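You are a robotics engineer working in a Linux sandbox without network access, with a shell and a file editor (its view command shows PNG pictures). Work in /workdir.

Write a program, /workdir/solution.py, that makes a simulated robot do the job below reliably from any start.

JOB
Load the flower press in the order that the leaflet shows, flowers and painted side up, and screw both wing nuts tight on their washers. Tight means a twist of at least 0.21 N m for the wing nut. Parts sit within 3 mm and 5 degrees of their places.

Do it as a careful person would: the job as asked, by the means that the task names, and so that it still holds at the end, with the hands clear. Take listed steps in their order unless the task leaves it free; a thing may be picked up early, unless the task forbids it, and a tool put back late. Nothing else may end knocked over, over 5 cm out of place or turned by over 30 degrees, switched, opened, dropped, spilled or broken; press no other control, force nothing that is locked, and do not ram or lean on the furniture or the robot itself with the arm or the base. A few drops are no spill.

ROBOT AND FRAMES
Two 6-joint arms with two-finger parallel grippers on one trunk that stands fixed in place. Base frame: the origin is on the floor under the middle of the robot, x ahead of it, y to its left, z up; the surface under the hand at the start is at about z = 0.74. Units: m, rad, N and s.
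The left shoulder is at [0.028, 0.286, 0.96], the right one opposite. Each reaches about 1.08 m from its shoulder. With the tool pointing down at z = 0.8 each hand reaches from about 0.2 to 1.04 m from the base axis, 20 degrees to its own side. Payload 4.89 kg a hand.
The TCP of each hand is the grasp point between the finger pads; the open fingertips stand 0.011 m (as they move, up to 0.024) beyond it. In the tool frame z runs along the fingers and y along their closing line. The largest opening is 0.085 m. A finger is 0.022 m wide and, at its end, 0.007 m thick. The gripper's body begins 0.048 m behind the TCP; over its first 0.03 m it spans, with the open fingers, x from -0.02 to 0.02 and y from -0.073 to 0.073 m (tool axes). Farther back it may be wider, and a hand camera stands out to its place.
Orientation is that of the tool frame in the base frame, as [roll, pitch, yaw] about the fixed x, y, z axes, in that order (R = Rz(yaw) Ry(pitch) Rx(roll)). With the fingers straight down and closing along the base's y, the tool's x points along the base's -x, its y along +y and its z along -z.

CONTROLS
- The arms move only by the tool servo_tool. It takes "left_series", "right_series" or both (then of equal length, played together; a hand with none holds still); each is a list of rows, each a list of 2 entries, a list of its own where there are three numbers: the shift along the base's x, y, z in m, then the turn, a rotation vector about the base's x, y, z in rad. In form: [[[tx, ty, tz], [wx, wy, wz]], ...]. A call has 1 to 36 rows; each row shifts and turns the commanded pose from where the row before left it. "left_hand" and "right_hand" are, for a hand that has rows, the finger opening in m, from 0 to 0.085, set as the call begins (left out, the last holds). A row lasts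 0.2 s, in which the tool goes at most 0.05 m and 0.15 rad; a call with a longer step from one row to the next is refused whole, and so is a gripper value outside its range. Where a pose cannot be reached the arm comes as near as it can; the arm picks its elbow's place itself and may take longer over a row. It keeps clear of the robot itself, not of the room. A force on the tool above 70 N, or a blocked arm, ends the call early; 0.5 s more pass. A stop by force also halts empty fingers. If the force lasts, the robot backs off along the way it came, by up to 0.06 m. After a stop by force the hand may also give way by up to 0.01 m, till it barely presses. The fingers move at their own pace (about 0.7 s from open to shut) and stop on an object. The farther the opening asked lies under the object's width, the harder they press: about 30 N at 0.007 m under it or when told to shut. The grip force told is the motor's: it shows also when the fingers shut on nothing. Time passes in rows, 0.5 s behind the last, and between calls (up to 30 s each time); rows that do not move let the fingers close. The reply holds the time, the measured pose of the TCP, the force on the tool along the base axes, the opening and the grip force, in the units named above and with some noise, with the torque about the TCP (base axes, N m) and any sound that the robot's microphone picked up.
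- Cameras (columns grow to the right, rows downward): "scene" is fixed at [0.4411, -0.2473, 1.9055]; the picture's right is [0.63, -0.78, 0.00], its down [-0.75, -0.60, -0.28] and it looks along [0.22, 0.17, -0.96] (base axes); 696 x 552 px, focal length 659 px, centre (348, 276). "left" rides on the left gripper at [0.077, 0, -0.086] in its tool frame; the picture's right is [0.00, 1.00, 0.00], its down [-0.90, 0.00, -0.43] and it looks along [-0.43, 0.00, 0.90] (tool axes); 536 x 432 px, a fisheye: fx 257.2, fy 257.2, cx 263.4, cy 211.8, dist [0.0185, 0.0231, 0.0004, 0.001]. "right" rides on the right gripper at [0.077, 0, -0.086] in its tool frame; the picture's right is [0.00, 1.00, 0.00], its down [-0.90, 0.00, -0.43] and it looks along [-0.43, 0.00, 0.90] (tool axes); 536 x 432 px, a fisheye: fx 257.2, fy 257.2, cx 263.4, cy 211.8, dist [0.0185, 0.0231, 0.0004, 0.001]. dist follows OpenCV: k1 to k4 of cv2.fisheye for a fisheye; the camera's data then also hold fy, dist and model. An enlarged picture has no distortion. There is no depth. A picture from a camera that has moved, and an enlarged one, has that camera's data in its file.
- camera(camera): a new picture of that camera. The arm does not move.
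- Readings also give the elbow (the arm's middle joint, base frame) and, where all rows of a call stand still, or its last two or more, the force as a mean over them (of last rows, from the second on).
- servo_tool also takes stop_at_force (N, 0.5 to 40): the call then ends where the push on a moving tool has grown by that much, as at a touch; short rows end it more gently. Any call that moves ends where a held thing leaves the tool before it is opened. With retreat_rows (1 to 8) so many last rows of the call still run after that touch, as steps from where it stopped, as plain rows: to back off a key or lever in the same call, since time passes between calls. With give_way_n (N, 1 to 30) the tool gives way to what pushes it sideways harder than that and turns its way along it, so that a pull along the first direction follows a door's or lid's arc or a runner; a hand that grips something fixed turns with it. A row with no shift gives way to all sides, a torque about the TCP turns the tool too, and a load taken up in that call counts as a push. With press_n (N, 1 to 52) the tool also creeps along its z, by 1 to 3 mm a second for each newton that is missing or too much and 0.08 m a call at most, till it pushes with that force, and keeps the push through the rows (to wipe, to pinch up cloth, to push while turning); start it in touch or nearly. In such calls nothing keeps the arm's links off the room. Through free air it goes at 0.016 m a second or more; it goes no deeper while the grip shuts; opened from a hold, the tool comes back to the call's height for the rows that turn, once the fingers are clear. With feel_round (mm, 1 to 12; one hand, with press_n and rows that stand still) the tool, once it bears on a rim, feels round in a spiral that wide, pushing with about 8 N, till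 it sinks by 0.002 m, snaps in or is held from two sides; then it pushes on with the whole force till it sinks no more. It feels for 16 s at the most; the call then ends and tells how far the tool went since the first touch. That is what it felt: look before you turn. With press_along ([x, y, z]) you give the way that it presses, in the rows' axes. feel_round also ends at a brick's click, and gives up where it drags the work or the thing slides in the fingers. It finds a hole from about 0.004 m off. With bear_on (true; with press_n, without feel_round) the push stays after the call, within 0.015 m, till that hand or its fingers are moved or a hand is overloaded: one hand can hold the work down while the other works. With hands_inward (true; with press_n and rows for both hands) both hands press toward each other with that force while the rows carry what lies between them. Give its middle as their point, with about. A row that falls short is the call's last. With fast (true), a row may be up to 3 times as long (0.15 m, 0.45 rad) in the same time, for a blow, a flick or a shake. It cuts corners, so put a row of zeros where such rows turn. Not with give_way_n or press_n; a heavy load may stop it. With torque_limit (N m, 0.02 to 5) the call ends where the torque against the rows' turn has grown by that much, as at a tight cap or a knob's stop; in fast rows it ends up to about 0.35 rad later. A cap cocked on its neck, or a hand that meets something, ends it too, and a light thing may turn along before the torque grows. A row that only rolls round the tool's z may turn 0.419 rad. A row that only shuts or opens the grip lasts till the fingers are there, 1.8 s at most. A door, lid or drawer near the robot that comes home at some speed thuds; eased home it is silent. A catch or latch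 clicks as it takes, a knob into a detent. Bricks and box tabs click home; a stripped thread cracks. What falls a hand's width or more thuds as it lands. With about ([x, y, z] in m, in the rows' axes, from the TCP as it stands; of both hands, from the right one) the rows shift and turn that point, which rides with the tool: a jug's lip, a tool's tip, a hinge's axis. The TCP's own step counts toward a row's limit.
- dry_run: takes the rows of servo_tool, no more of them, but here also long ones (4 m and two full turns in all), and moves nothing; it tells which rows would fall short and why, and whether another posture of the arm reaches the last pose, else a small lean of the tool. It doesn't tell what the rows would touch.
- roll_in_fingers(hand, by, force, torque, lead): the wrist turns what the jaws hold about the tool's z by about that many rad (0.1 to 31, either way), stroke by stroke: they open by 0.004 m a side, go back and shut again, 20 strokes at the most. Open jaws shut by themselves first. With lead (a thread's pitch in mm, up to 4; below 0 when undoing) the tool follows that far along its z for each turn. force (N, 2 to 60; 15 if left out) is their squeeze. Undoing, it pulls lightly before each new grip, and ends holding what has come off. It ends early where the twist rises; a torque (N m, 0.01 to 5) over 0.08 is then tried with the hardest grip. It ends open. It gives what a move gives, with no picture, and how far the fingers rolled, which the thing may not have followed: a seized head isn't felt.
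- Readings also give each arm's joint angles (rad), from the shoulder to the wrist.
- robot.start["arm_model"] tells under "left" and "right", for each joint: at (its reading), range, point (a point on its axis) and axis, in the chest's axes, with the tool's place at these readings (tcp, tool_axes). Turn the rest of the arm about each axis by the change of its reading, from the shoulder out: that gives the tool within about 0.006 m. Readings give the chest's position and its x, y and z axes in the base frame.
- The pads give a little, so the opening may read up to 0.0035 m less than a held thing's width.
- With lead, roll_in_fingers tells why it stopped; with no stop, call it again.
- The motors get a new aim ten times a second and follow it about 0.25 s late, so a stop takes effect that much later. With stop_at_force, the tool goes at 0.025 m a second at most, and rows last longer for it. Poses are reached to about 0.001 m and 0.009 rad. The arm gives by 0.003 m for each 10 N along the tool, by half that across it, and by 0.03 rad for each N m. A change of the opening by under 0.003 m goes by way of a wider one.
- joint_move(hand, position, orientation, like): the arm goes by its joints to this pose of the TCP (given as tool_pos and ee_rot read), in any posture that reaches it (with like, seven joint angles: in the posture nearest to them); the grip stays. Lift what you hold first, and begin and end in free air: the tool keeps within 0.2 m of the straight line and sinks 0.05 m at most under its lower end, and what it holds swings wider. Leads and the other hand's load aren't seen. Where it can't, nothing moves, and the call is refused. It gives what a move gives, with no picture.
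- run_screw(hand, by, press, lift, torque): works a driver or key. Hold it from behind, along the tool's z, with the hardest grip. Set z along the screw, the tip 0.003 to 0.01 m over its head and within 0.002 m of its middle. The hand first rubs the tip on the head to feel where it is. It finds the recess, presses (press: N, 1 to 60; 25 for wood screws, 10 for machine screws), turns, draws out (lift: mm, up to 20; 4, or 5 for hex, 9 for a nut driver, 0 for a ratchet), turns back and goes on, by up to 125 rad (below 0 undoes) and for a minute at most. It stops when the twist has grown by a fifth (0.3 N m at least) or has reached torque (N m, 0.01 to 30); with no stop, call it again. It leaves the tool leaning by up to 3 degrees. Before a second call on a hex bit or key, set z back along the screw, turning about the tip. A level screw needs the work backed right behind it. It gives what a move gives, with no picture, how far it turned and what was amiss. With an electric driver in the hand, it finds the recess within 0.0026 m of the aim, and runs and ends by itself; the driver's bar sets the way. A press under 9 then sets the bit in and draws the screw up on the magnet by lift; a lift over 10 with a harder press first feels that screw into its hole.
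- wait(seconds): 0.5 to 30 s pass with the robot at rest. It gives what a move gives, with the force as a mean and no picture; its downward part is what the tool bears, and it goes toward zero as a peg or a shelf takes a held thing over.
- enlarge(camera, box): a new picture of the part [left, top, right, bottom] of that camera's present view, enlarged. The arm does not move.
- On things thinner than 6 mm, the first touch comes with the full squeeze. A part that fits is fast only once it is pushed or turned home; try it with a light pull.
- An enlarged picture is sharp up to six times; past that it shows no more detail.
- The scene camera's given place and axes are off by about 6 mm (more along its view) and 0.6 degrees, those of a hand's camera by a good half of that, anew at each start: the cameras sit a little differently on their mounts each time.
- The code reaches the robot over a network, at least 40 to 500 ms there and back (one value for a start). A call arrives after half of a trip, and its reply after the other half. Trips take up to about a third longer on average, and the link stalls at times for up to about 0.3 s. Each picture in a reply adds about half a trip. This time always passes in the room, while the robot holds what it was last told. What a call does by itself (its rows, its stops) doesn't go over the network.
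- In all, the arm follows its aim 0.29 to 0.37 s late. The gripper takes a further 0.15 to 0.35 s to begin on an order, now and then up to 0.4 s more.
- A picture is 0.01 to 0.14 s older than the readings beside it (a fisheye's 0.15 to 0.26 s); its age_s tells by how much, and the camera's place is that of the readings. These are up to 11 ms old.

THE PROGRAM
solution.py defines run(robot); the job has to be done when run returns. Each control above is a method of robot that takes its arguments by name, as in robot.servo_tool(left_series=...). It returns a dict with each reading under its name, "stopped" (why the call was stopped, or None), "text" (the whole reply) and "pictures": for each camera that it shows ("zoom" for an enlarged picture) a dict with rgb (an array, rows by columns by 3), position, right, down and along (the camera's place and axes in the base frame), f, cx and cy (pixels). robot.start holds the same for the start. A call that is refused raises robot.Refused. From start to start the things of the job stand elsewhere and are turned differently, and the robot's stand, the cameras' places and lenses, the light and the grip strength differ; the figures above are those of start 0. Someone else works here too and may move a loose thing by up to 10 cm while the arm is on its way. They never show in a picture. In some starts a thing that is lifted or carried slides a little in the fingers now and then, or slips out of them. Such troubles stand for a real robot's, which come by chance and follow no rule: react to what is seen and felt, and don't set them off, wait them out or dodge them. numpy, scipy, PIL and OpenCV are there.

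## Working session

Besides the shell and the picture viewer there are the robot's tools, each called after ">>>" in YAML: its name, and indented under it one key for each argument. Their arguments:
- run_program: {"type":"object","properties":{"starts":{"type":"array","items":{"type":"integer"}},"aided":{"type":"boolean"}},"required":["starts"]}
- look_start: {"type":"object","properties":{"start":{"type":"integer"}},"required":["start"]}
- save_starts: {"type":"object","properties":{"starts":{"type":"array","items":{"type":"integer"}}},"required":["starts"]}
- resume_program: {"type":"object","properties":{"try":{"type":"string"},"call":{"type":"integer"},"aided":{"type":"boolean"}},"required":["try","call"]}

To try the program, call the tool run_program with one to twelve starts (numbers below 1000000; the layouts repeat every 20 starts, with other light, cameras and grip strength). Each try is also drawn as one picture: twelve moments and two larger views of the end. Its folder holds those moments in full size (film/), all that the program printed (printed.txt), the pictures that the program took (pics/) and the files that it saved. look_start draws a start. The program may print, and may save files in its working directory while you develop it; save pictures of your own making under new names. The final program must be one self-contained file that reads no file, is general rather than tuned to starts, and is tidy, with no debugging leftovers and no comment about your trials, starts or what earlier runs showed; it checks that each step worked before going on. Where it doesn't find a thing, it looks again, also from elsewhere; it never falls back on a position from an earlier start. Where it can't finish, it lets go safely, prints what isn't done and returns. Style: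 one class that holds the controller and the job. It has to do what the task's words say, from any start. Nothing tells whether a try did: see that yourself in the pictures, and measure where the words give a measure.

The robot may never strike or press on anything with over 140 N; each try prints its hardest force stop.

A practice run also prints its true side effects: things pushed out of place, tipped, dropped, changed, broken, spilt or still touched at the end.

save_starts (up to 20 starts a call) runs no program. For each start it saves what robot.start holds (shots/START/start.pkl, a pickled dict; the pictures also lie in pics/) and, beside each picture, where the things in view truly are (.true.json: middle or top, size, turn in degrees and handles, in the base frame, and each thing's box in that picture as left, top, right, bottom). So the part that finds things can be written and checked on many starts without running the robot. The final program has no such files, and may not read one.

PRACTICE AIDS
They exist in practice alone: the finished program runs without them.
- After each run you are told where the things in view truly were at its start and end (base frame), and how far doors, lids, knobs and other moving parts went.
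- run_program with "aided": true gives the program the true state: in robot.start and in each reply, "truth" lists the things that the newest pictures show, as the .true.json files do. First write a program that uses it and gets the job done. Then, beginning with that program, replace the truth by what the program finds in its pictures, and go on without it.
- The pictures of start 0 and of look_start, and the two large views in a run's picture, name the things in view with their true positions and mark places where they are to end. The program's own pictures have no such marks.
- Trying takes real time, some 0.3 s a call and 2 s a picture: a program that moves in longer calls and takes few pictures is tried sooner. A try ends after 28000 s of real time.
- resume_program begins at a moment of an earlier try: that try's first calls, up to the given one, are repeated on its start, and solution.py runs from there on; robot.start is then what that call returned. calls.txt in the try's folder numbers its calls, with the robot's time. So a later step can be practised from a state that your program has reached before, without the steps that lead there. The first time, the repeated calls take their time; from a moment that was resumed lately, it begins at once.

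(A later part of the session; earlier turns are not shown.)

```bash
cd /workdir; ls dev; cat dev/build.sh; cat dev/ed.py; wc dev/main.py; cat dev/hooks.py
```

```text
R.pkl
__pycache__
base.py
build.sh
col.py
e1.py
e10.py
e11.py
e12.py
e13.py
e14.py
e15.py
e16.py
e17.py
e18.py
e19.py
e2.py
e20.py
e21.py
e3.py
e4.py
e5.py
e6.py
e7.py
e8.py
e9.py
ed.py
hooks.py
index.pkl
lay.py
leaf.py
lg.sh
lg2.sh
main.py
main_v1.py
main_v10.py
main_v11.py
main_v12.py
main_v2.py
main_v3.py
main_v4.py
main_v5.py
main_v6.py
main_v7.py
main_v8.py
main_v9.py
mont.py
off.py
show.py
small.pkl
t1.py
t10.py
t11.py
t12.py
t13.py
t14.py
t15.py
t16.py
t17.py
t18.py
t19.py
t2.py
t20.py
t21.py
t22.py
t23.py
t24.py
t25.py
t26.py
t27.py
t28.py
t29.py
t3.py
t30.py
t31.py
t32.py
t33.py
t34.py
t35.py
t36.py
t37.py
t38.py
t4.py
t40.py
t41.py
t42.py
t43.py
t44.py
t45.py
t46.py
t5.py
t6.py
t7.py
t8.py
t9.py
v0.py
x.pkl
x1.py
x10.py
x11.py
x12.py
x13.py
x14.py
x15.py
x2.py
x3.py
x4.py
x5.py
x6.py
x7.py
x8.py
x9.py
xb.pkl
#!/bin/bash
set -e; cd /workdir/dev; cat main.py hooks.py "$@" > ../solution.py; python3 -m py_compile ../solution.py; date
class Ed:
    def __init__(s,f='/workdir/dev/main.py'): s.f=f; s.s=open(f).read()
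    def sub(s,a,b,all=False):
        n=s.s.count(a); assert n>=1,('missing',a); assert all or n==1,('many',n,a); s.s=s.s.replace(a,b)
    def between(s,a,b,new):
        i=s.s.index(a); j=s.s.index(b,i+1); s.s=s.s[:i]+new+s.s[j:]
    def method(s,name,new):
        import re
        m=re.search(r'^    def '+name+r'\(.*?(?=^    def |^    # ---|^\S)',s.s,re.S|re.M); assert m,name
        tail='\n\n' if s.s[m.end()]!=' ' else '\n'
        s.s=s.s[:m.start()]+(new.strip('\n')+'\n'+tail if new else '')+s.s[m.end():]
    def func(s,name,new):
        import re
        m=re.search(r'^def '+name+r'\(.*?(?=^def |^# ---|^class )',s.s,re.S|re.M); assert m,name
        s.s=s.s[:m.start()]+(new.strip('\n')+'\n\n\n' if new else '')+s.s[m.end():]
    def save(s): open(s.f,'w').write(s.s)
 1409  8546 70104 dev/main.py


# ======================= development hooks =======================
import pickle as _pk, traceback as _tb, sys as _sys, os as _os
class _Count:
    def __init__(s, robot): s._r = robot; s.n = 0; s.start = robot.start; s.Refused = robot.Refused; s.truth = robot.start.get('truth'); s.t = robot.start['t']; s.log=None
    def __getattr__(s, name):
        f = getattr(s._r, name)
        def g(**k):
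            r = f(**k); s.n += 1
            if r.get('truth'): s.truth = r['truth']
            s.t = r.get('t', s.t)
            for l in r['text'].split('\n'):
                if s.log and ('sound' in l or 'heard' in l or 'short' in l or 'thud' in l or 'crack' in l or 'click' in l): s.log('TEXT', l)
            return r
        return g
class Dev(FlowerPress):
    def __init__(s, robot):
        s.logf = open('log.txt', 'w'); s.nv = 0
        super().__init__(_Count(robot)); s.robot.log = s.note
    def note(s, *w):
        print(f'[{s.robot.n} {s.robot.t:.0f}s v{s.nv}]', *w, file=s.logf, flush=True)
        if w[0] == 'STEP': s.checkpoint(str(s.robot.n))
    def as_view(s, picture):
        v = super().as_view(picture); s.nv += 1
        d = {k: x for k, x in v.items() if k not in ('image', 'smooth')}
        d.update(png=cv2.imencode('.png', picture['rgb'])[1], balance=s.balance[s.hand], hand=s.hand, truth=s.robot.truth, call=s.robot.n,
                 by=[f.name for f in _tb.extract_stack()[-6:-1]], base=s.base, stack=s.stack, held=s.held, mount=s.mount[s.hand])
        _pk.dump(d, open(f'v{s.nv:03d}.pkl', 'wb'))
        return v
    def checkpoint(s, name):
        _pk.dump({k: v for k, v in s.__dict__.items() if k not in ('robot', 'logf', 'state', 'nv', 'steps') and not callable(v)}, open(f'ck_{name}.pkl', 'wb'))
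START = int(_os.getcwd().split('start')[-1])
RESUME = {}
def script(d): d.do_job()
class _Resumed:
    def __init__(s, robot):
        s._r = robot; s.Refused = robot.Refused
        s.start = {**_pk.load(open(f'/workdir/shots/{START % 20}/start.pkl', 'rb')), **{k: v for k, v in robot.start.items() if k != 'pictures'}}
    def __getattr__(s, name): return getattr(s._r, name)
def truth(d, word, near=None):
    ts = [t for t in d.robot.truth or [] if word in t['name']]
    if near is not None: ts = sorted(ts, key=lambda t: np.linalg.norm(np.subtract(t['centre'][:2], near[:2])))[:1]
    return [(t['centre'], t['yaw'], t['tilt']) for t in ts]
def from_step(d, name):
    steps = list(d.steps()); i = [k for k, s in enumerate(steps) if s[0].startswith(name)][0]
    d.steps = lambda: steps[i:]
    d.do_job()
def run(robot):
    np.set_printoptions(suppress=True, linewidth=200, legacy='1.25')
    d = Dev(_Resumed(robot) if START in RESUME else robot)
    if START in RESUME: d.__dict__.update(_pk.load(open('/workdir/runs/%s/ck_%s.pkl' % RESUME[START], 'rb')))
    try:
        script(d)
    except Exception:
        d.note(_tb.format_exc()); print('EXC', _tb.format_exc()[-300:])
    d.checkpoint('end')
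```

```bash
cd /workdir; sed -n 1,520p dev/main.py
```

```text
"""Load the flower press in the leaflet's order and screw both wing nuts tight."""
import time
from collections import namedtuple
from contextlib import suppress
from itertools import islice, product

import cv2
import numpy as np
from scipy.spatial.transform import Rotation

# Steps 2 to 9 of the leaflet, from the bottom up; washers and wing nuts follow.
LAYERS = ("spacer", "flower blotter", "pink blotter", "spacer",
          "flower blotter", "pink blotter", "spacer", "top board")

# The kit's measures (m). A thing's pose is that of its top face, a nut's that of its hub's top.
TABLE_Z = 0.74
BASE_SIZE = (0.190, 0.090)
BASE_Z = TABLE_Z + 0.016
BASE_BEVEL = 0.0006
BOLT_X = 0.070
BOLT_LENGTH = 0.0445
BOLT_TIP_RADIUS = 0.002
SHEET_SIZE = (0.168, 0.054)
SHEET_HOLE_RADIUS = 0.00375
WASHER_RADIUS = 0.00895
HUB_RADIUS = 0.00646
BORE_RADIUS = 0.00336
NUT_SIZE = (0.031, 0.003)
WING_WIDTH = 0.0028
WING_SPAN = 0.032
FALLEN = 2.06
WING_CORNERS = ((0.0155, 0.001), (0.0161, 0.00725), (0.0138, 0.00935), (0.0103, 0.0094))
THICKNESS = {"spacer": 0.004, "flower blotter": 0.002, "pink blotter": 0.002, "top board": 0.009,
             "washer": 0.0016, "wing nut": 0.008}
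TRAY_REST_Z = TABLE_Z + 0.0215
LOOSE_Z = TABLE_Z + 0.013

WOOD_EDGE = np.array([1.0, 0.0, -1.0])

# Screwing: the twist aimed at (N m), the push that keeps the base from turning along (N), the headings
# between which the wrist strokes, and the openings at which the fingers drive the wings and pass round them.
TWIST = 0.36
HOLD_DOWN = 22
STROKE_START, STROKE_END = 1.75, -1.65
SLOT, ROUND_WINGS = 0.0045, 0.044

SIDE = {"left": 1, "right": -1}
REACH = 0.895
FARTHEST = 0.86
TRAVEL_Z = 0.845
CLEAR = 0.7
ARM_GIVE = 0.0003
FINGER_WIDTH = 0.022
STILL = [[0.0, 0.0, 0.0], [0.0, 0.0, 0.0]]
FINGERS_DOWN = np.diag([-1.0, 1, -1, 1])
FIXED = 1e-6
ALL_YAWS = np.radians(np.arange(-90, 90, 3))

Edges = namedtuple("Edges", "points part pixels across found")


class Setback(Exception):
    """A step did not go as it should and has to be started afresh."""


# ---------------------------------------------------------------- geometry

def frame(position=(0, 0, 0), yaw=0.0):
    return nudge(np.r_[position, 0, 0, yaw])


def nudge(step):
    """The pose given by a shift and a rotation vector."""
    pose = np.eye(4)
    pose[:3, :3] = cv2.Rodrigues(np.array(step[3:6], float))[0]
    pose[:3, 3] = step[:3]
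    return pose


def tipping(roll=0.0, pitch=0.0):
    return nudge((0, 0, 0, roll, pitch, 0))


def tool_frame(position, yaw=0.0):
    """Fingers down, closing across the heading yaw, the camera behind them."""
    return frame(position, yaw) @ FINGERS_DOWN


def eye_over(point, tool_z, yaw=0.0):
    """The tool pose at that height that puts the camera straight over a point."""
    return tool_frame((point[0] + 0.077 * np.cos(yaw), point[1] + 0.077 * np.sin(yaw), tool_z), yaw)


def step_between(start, end):
    """Shift and rotation vector, in base axes, that lead from one pose to another."""
    turn = Rotation.from_matrix(end[:3, :3] @ start[:3, :3].T).as_rotvec()
    return np.r_[end[:3, 3] - start[:3, 3], turn]


def shifted(pose, shift):
    return frame(shift) @ pose


def at_height(pose, z):
    return shifted(pose, (0, 0, z - pose[2, 3]))


def apply(pose, points):
    return np.asarray(points) @ pose[:3, :3].T + pose[:3, 3]


def inverse(pose):
    return np.linalg.inv(pose)


def distance(one, other):
    return np.linalg.norm(one[:3, 3] - other[:3, 3])


def same_place(pose, known):
    return known is not None and distance(pose, known) + BOLT_X * abs(step_between(known, pose)[5]) < 0.0025


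def yaw_of(pose):
    return np.arctan2(pose[1, 0], pose[0, 0])


def heading_of(tool):
    return yaw_of(-tool)


def tilt_of(pose):
    return np.arccos(min(1.0, abs(pose[2, 2])))


def facing(pose, yaw):
    """A symmetric thing's pose, turned half round if it then points nearer to yaw."""
    return pose if np.cos(yaw_of(pose) - yaw) >= 0 else pose @ frame(yaw=np.pi)


def fingertip(opening):
    """How far the fingertips stand beyond the TCP."""
    return np.interp(opening, [0.018, 0.032, 0.054, 0.068, 0.085], [0.0243, 0.0232, 0.0201, 0.0166, 0.011])


def on_corners(pitch, opening):
    """The tool, tipped about its closing line, with the lower corners of its fingertips round the origin."""
    return tipping(pitch=pitch) @ tool_frame((-np.sign(pitch) * FINGER_WIDTH / 2, 0, fingertip(opening) - 0.0015))


def rows_through(poses, pace):
    """Rows that lead from pose to pose in straight lines, by at most pace (m) each."""
    rows = []
    for start, end in zip(poses, poses[1:]):
        step = step_between(start, end)
        count = int(np.ceil(max(1, np.linalg.norm(step[:3]) / pace, np.linalg.norm(step[3:]) / 0.14)))
        rows += [(step / count).reshape(2, 3).tolist()] * count
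    return rows


def rising_row(rise):
    return [[[0.0, 0.0, float(rise)], [0.0, 0.0, 0.0]]]


def rolling_rows(angle, pace):
    count = int(np.ceil(max(1, abs(angle) / pace)))
    return [[[0.0, 0.0, 0.0], [0.0, 0.0, float(angle / count)]]] * count


# ---------------------------------------------------------------- pictures

def project(view, points, camera=None):
    """Pixels at which a view shows points of the base frame."""
    camera = view["camera"] if camera is None else camera
    x, y, z = np.moveaxis((np.asarray(points) - camera[:3, 3]) @ camera[:3, :3], -1, 0)
    if view["dist"] is None:
        scale = 1 / np.maximum(z, 1e-6)
    else:
        radius = np.hypot(x, y)
        angle = np.arctan2(radius, z)
        scale = angle * np.polyval(np.r_[view["dist"][::-1], 1], angle ** 2) / np.maximum(radius, 1e-12)
    return np.stack([x * scale, y * scale], -1) * view["focal"] + view["centre"]


def sample(image, pixels):
    pixels = np.asarray(pixels, np.float32)
    return cv2.remap(image, pixels[..., 0], pixels[..., 1], cv2.INTER_LINEAR)


def covered(view, pose, size=SHEET_SIZE):
    """The view with one more rectangle that hides what lies behind it."""
    return dict(view, covers=view["covers"] + [(pose, size)])


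def in_sight(view, points, margin=3):
    """Which points lie in the picture, behind neither the gripper nor a cover."""
    pixels = project(view, points)
    height, width = view["image"].shape[:2]
    clear = np.all((pixels > margin) & (pixels < np.array([width, height]) - 1 - margin), -1)
    if view["dist"] is not None:
        clear &= np.linalg.norm(pixels - view["centre"], axis=-1) < 0.535 * width
    to_tool = inverse(view["tool"])
    eye = apply(to_tool, view["camera"][:3, 3])
    ray = apply(to_tool, points) - eye
    spare = 0.55 / view["focal"][0]
    for x in (0.011 + spare, 0.0, -0.011 - spare):
        share = (x - eye[0]) / np.minimum(ray[..., 0], -1e-9)
        y, z = np.abs(eye[1] + share * ray[..., 1]), eye[2] + share * ray[..., 2]
        finger = (z < fingertip(view["opening"]) + spare) & (y > view["opening"] / 2 - spare) & (y < 0.08)
        clear &= ~((share < 1) & (finger | (z < -0.052)))
    for pose, size in view["covers"]:
        eye = apply(inverse(pose), view["camera"][:3, 3])
        ray = apply(inverse(pose), points) - eye
        hit = eye[:2] - ray[..., :2] * (eye[2] / np.minimum(ray[..., 2:], -1e-9))
        clear &= np.any(np.abs(hit) > np.array(size) / 2 + 0.0008, -1)
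    return clear


def tones(rgb):
    """Lightness, redness and yellowness of each pixel; the grey table has none of the last two."""
    logs = np.log(rgb + 6)
    return logs.mean(-1), logs[..., 0] - logs[..., 1], logs[..., 1] - logs[..., 2]


def grey_gains(rgb):
    """The gains that make a picture's table a mid grey: the commonest hue, cooler ones preferred to wood."""
    height, width = rgb.shape[:2]
    part = rgb[:height * 3 // 5, width // 5:-width // 5].astype(np.float32)
    light, red, yellow = tones(part)
    bright = light > 4.3
    hues = np.linspace(-0.3, 0.3, 61)
    counts = np.histogram2d(red[bright], yellow[bright], [np.r_[hues - 0.005, 0.305]] * 2)[0]
    counts = cv2.GaussianBlur(counts, (0, 0), 1.5) * np.exp(-(hues[:, None] + hues) / 0.2)
    row, column = np.unravel_index(counts.argmax(), counts.shape)
    grey = bright & (np.hypot(red - hues[row], yellow - hues[column]) < 0.06)
    return (145 / np.median(part[grey], axis=0)).astype(np.float32)


def exposure(rgb):
    """How much brighter than usual the grey in a picture is."""
    light, red, yellow = tones(rgb[::3, ::3])
    grey = (np.abs(red) < 0.1) & (np.abs(yellow) < 0.1) & (light > 4.4)
    return np.exp(np.median(light[grey])) / 156 if grey.mean() > 0.1 else 1.0


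def likeness(rgb, kind):
    """How much each pixel looks like the top of that kind of thing, from 0 to 1."""
    light, red, yellow = tones(rgb)
    if kind == "spacer":
        return np.exp(-(red - 0.31) ** 2 / (2 * 0.07 ** 2) - (yellow - 0.36) ** 2 / (2 * 0.13 ** 2))
    if kind == "pink blotter":
        return np.clip((red - 0.08) / 0.08, 0, 1) * np.clip((0.05 - yellow) / 0.08, 0, 1) * (yellow > -0.35)
    if kind == "base":
        return np.clip((red - 0.1) / 0.1, 0, 1) * np.clip((yellow - 0.08) / 0.1, 0, 1)
    if kind == "top board":
        return np.clip(-7.4 * red - 0.4, 0, 1) * (yellow > 0.05)
    if kind == "wing nut":
        return np.clip((yellow - 0.6 * np.abs(red)) / 0.5, 0, 1) * (red > -0.05) * (light > 3.3)
    grey = np.exp(-(red ** 2 + yellow ** 2) / (2 * 0.1 ** 2))
    if kind == "flower blotter":
        petal = ((yellow < -0.25) | (yellow > 0.8)) & (light > 4)
        return np.maximum(grey * np.clip((light - 4.9) / 0.35, 0, 1), petal)
    return grey


def plan_view(view, near, reach, pixel):
    """A level square round near, as if seen from straight above: its places, their colours and which of them show."""
    half = round(reach / pixel)
    steps = np.arange(-half, half + 1) * pixel
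    places = np.stack(np.broadcast_arrays(steps[None, :], steps[:, None], 0.0), -1) + near
    rgb = sample(view["image"], project(view, places))
    return places, rgb, in_sight(view, places) & (rgb.max(-1) > 30)


def peaks(scores, yaws, places, radius, size, least):
    """The poses and scores of a plan view's best places within a radius, each clear of those before it."""
    middle = places[len(places) // 2, len(places) // 2]
    scores[(np.linalg.norm(places - middle, axis=-1) > radius) | (places[..., 0] > FARTHEST)] = 0
    while scores.max() > least:
        _, peak, _, (column, row) = cv2.minMaxLoc(scores)
        pose = frame(places[row, column], yaws[row, column])
        yield pose, peak
        scores[np.all(np.abs(apply(inverse(pose), places)[..., :2]) < np.add(size, 0.01) * 0.7, -1)] = 0


def find_rings(view, kind, near, radius, pixel, least):
    """Washers or nuts round near, by their round rim and bore and by their colour, the clearest first."""
    def mean(layer, weights, phases=1):
        return cv2.filter2D(layer.astype(np.float32), -1, (weights * phases / weights.sum()).astype(np.float32))

    rim, faint, telling = (WASHER_RADIUS, 0.03, 0.3) if kind == "washer" else (HUB_RADIUS, 0.08, 1.0)
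    places, rgb, seen = plan_view(view, near, radius + 0.02, pixel)
    logs = np.log(rgb + 20)
    slopes = (cv2.Sobel(logs, -1, 1, 0) + 1j * cv2.Sobel(logs, -1, 0, 1)) / (8000 * pixel)
    lines = seen * (slopes ** 2).sum(-1) / ((np.abs(slopes) ** 2).sum(-1) + faint ** 2)
    steps = np.arange(-round(0.02 / pixel), round(0.02 / pixel) + 1) * pixel
    out, angle = np.hypot(steps[None, :], steps[:, None]), np.arctan2(steps[:, None], steps[None, :])
    colour = telling * np.where(seen, likeness(rgb, kind), 1)
    scores = mean(colour, out < rim) - mean(colour, (out > rim + 0.003) & (out < 0.02))
    for share, edge, blur in ((0.65, rim, 0.0012), (0.35, BORE_RADIUS, 0.0008)):
        ring = np.exp(-0.5 * ((out - edge) / blur) ** 2)
        scores += share * (mean(lines.real, ring, np.cos(2 * angle)) + mean(lines.imag, ring, np.sin(2 * angle)))
    return peaks(scores * (mean(seen, out < rim + 0.003) > 0.8), 0 * scores, places, radius, (0.018, 0.018), least)


def find_rectangles(view, kind, size, near, radius, yaws, pixel, least):
    """Level rectangles round near that stand out in their kind's colour, the clearest first.

    Of the base only the margin counts that the stack leaves free, and it has the table round it.
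    """
    def box_sum(layers, size):
        box = tuple(2 * round(side / pixel / 2 - 0.5) + 1 for side in size)
        return cv2.boxFilter(layers, -1, box, normalize=False), np.prod(box)

    places, rgb, seen = plan_view(view, near, radius + 0.6 * size[0] + 0.01, pixel)
    half = len(places) // 2
    inside = likeness(rgb, kind)
    around = 1 - likeness(rgb, "table") if kind == "base" else inside
    layers = np.dstack([inside * seen, seen, around * seen]).astype(np.float32)
    best, best_yaw = np.zeros(seen.shape, np.float32), np.zeros(seen.shape)
    for yaw in yaws:
        turn = cv2.getRotationMatrix2D((half, half), np.degrees(yaw), 1)
        turned = cv2.warpAffine(layers, turn, seen.shape)
        inner, inner_area = box_sum(turned, size)
        ring, ring_area = box_sum(turned, np.add(size, 0.016))
        ring, ring_area = ring - inner, ring_area - inner_area
        if kind == "base":
            stack, stack_area = box_sum(turned, SHEET_SIZE)
            inner, inner_area = inner - stack, inner_area - stack_area
        contrast = (inner[..., 0] / np.maximum(inner[..., 1], 0.8 * inner_area)
                    - ring[..., 2] / np.maximum(ring[..., 1], 1)) * (ring[..., 1] > 0.5 * ring_area)
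        contrast = cv2.warpAffine(contrast.astype(np.float32), turn, seen.shape,
                                  flags=cv2.INTER_LINEAR | cv2.WARP_INVERSE_MAP)
        best_yaw[contrast > best] = yaw
        best = np.maximum(best, contrast)
    return peaks(best, best_yaw, places, radius, size, least)


# ---------------------------------------------------------------- outlines
# An outline is a list of parts for a given eye; a part holds points with their
# outward and lengthwise directions.

def rectangle_sides(size, z=0.0):
    sides = []
    for sign in (-1, 1):
        sides.append([(x, sign * size[1] / 2, z, 0, sign, 0, 1, 0, 0)
                      for x in np.linspace(-1, 1, 41) * (size[0] / 2 - 0.006)])
        sides.append([(sign * size[0] / 2, y, z, sign, 0, 0, 0, 1, 0)
                      for y in np.linspace(-1, 1, 21) * (size[1] / 2 - 0.006)])
    return [np.reshape(side, (-1, 3, 3)) for side in sides]


def circle(radius, count, centre=(0, 0, 0), hole=False):
    angle = (np.arange(count) + 0.5) * 2 * np.pi / count
    out = np.c_[np.cos(angle), np.sin(angle), 0 * angle]
    return np.stack([centre + radius * out, -out if hole else out, np.cross([0, 0, 1], out)], 1)


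def faces(part, eye):
    """Where the wall under an edge is turned to the eye."""
    return np.sum((eye - part[:, 0]) * part[:, 1], -1) > 0


def base_outline(eye):
    return [side[~faces(side, eye)] for side in rectangle_sides(np.array(BASE_SIZE) - BASE_BEVEL, -BASE_BEVEL)]


def sheet_outline(kind):
    """Sides and holes. A blotter's wall has the colour of its top, so there the lower edge shows."""
    def outline(eye):
        parts = rectangle_sides(SHEET_SIZE) + [circle(SHEET_HOLE_RADIUS, 16, (x, 0, 0), hole=True)
                                               for x in (-BOLT_X, BOLT_X)]
        for part in parts:
            part[faces(part, eye), 0, 2] = -THICKNESS[kind] * ("blotter" in kind)
        return parts
    return outline


def bolt_outline(eye):
    return np.split(circle(BOLT_TIP_RADIUS, 32), 4)


def washer_outline(eye):
    parts = []
    for top in (circle(WASHER_RADIUS, 64), circle(BORE_RADIUS, 32, hole=True)):
        top[faces(top, eye), 0, 2] = -THICKNESS["washer"]
        parts += [top[top[:, 0, 0] < 0], top[top[:, 0, 0] > 0]]
    return parts


def nut_outline(eye):
    """From above: the hub's rim to both sides of the wings, the bore and the wings' flanks."""
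    rim = circle(HUB_RADIUS, 48)
    flanks = [(end * x, side * WING_WIDTH / 2, 0.007, 0, side, 0, 1, 0, 0)
              for end, side, x in product((-1, 1), (-1, 1), np.linspace(0.009, 0.0145, 5))]
    return [rim[rim[:, 0, 1] > 0.0025], rim[rim[:, 0, 1] < -0.0025],
            circle(BORE_RADIUS, 24, hole=True), np.reshape(flanks, (-1, 3, 3))]


def held_nut_outline(eye):
    """What shows between shut fingers: the corners of both wings and the hub's foot."""
    def corners(end, chosen):
        return np.reshape([(end * x, y, z, end, 0, 0, 0, 1, 0)
                           for x, z in chosen for y in (-0.0005, 0, 0.0005)], (-1, 3, 3))
    foot = circle(HUB_RADIUS, 64, (0, 0, -THICKNESS["wing nut"]))
    return [corners(-1, WING_CORNERS[:3]), corners(1, WING_CORNERS[2:]),
            foot[(foot[:, 0, 0] < -0.003) & (np.abs(foot[:, 0, 1]) > 0.0022)]]


# ---------------------------------------------------------------- edge fitting

def find_edges(view, outline, pose, reach, falling=None):
    """Look across an outline for the picture's edges, reach pixels to either side.

    With falling, only edges count where that mix of colours drops outward.
    Returns None if too little of the outline is in sight.
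    """
    parts = outline(apply(inverse(pose), view["camera"][:3, 3]))
    edge, part = np.concatenate(parts), np.repeat(np.arange(len(parts)), [len(part) for part in parts])
    shown = in_sight(view, apply(pose, edge[:, 0]), reach + 3)
    edge, part = edge[shown], part[shown]
    if len(edge) < 12:
        return None
    pixels = project(view, apply(pose, edge[:, 0]))
    outward, along = (project(view, apply(pose, edge[:, 0] + 1e-4 * edge[:, k])) - pixels for k in (1, 2))
    along /= np.linalg.norm(along, axis=1, keepdims=True)
    across = along[:, ::-1] * [1, -1]
    across *= np.where(np.sum(across * outward, 1, keepdims=True) < 0, -1, 1)
    steps = np.arange(-reach - 1.5, reach + 1.6, 0.5)
    lines = pixels[:, None] + across[:, None] * steps[:, None]
    profile = sum(sample(view["smooth"], lines + k * along[:, None]) for k in (-1.2, 0, 1.2)) / 3
    slope, steps = profile[:, 4:] - profile[:, :-4], steps[3:-3]
    strength = np.linalg.norm(slope, axis=2) if falling is None else np.maximum(-slope @ falling, 0)
    before, here, after = strength[:, :-2], strength[:, 1:-1], strength[:, 2:]
    merit = np.sqrt(here) * (here >= before) * (here > after) * np.exp(-0.5 * (steps / reach) ** 2)
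    pick = np.arange(len(edge)), np.argmax(merit, 1)
    bend = np.minimum(before[pick] - 2 * here[pick] + after[pick], -1e-6)
    offset = steps[pick[1]] + 0.25 * (before[pick] - after[pick]) / bend
    return Edges(edge[:, 0], part, pixels + across * offset[:, None], across, (merit[pick] > 0) & (here[pick] > 6))


def edge_misses(view, edges, pose, camera=None):
    """How many pixels the outline at a pose lies beside each edge that was found."""
    beside = project(view, apply(pose, edges.points), camera) - edges.pixels
    return np.sum(beside * edges.across, 1)[edges.found]


def robust_solve(misses, spread, scale, start=0.0):
    """The step that makes misses small, outliers aside, each part kept to about its spread."""
    spread = np.asarray(spread, float)
    step = start / spread
    for _ in range(5):
        miss = misses(step * spread)
        slopes = np.stack([(misses((step + 1e-3 * unit) * spread) - miss) / 1e-3
                           for unit in np.eye(len(step))], 1)
        weighted = slopes.T / (scale ** 2 + miss ** 2)
        step -= np.linalg.solve(weighted @ slopes + np.eye(len(step)), weighted @ miss + step)
    return step * spread


def fit_outline(view, outline, start, spread, reaches, falling=None, parts=3):
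    """Move a pose till its outline lies on the picture's edges.

    Returns the pose and its support: the mean share that lies on edges, over the parts in sight,
    of which there should be at least so many.
    """
    pose, step = start, np.zeros(6)
    for reach in reaches:
        edges = find_edges(view, outline, pose, reach, falling)
        if edges is None or edges.found.sum() < 12:
            return start, 0.0
        step = robust_solve(lambda step: edge_misses(view, edges, start @ nudge(step)), spread, reach / 5, step)
        pose = start @ nudge(step)
    on_edge = np.abs(edge_misses(view, edges, pose)) < (0.7 if view["dist"] is not None else 1.2)
    counts = np.bincount(edges.part)
    shares = np.bincount(edges.part[edges.found], on_edge, len(counts))[counts >= 6] / counts[counts >= 6]
    return pose, shares.sum() / max(len(shares), parts)


def best_fit(view, outline, starts, spread, reaches, parts=3):
    """The best supported of the fits from several starts; a later one has to be clearly better."""
    best = (starts[0], 0.0)
    for start in starts:
        fit = fit_outline(view, outline, start, spread, reaches, parts=parts)
        if fit[1] > best[1] + 0.06:
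            best = fit
        if best[1] > 0.82:
            break
    return best


def face_colours(view, kind, sheet):
    """How much each of six patches along both sides of a sheet's face has the colour of its kind."""
    face = apply(sheet, [(x, side * y, 0) for side in (-1, 1) for x in np.linspace(-0.072, 0.072, 30) for y in (0.017, 0.022)])
    return likeness(sample(view["image"], project(view, face)[None]), kind).reshape(6, -1).mean(1)


def tipped(view, pose):
    """Poses of a sheet that look much like this level one: lower or higher, and aslant."""
    ray = pose[:3, 3] - view["camera"][:3, 3]
    slants = product((0, -0.3, 0.3, -0.65, 0.65), (0, -0.12, 0.12, -0.28, 0.28), (0, -0.008, -0.018, 0.012, 0.025))
    return [shifted(pose, ray * rise / ray[2]) @ tipping(roll, pitch) for roll, pitch, rise in slants]


def fit_sheet(view, kind, rough):
    """A sheet's pose and support, from a level guess. One that lies aslant or partly hidden takes a wider search."""
    outline, spread = sheet_outline(kind), [0.004, 0.004, 0.008, 0.06, 0.05, 0.04]
    starts = [pose for y in (0, -0.011, 0.011) for pose in tipped(view, rough @ frame((0, y, 0)))]
    sheet, support = best_fit(view, outline, starts, spread, (7, 5, 3, 2), 5)
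    if support < 0.82:
        starts = [sheet] + tipped(view, frame(sheet[:3, 3], yaw_of(sheet)))
        return best_fit(view, outline, starts, spread, (4, 3, 2), 5)
    return sheet, support


def fallen_nut(view, rough):
    """The pose of a nut that lies on its side, from how its brass is spread; None if there is no such patch."""
    places, rgb, _ = plan_view(view, rough[:3, 3], 0.03, 0.0005)
    mask = cv2.morphologyEx((likeness(rgb, "wing nut") > 0.6).astype(np.uint8), cv2.MORPH_CLOSE, np.ones((5, 5)))
    count, patches, stats, _ = cv2.connectedComponentsWithStats(mask)
```

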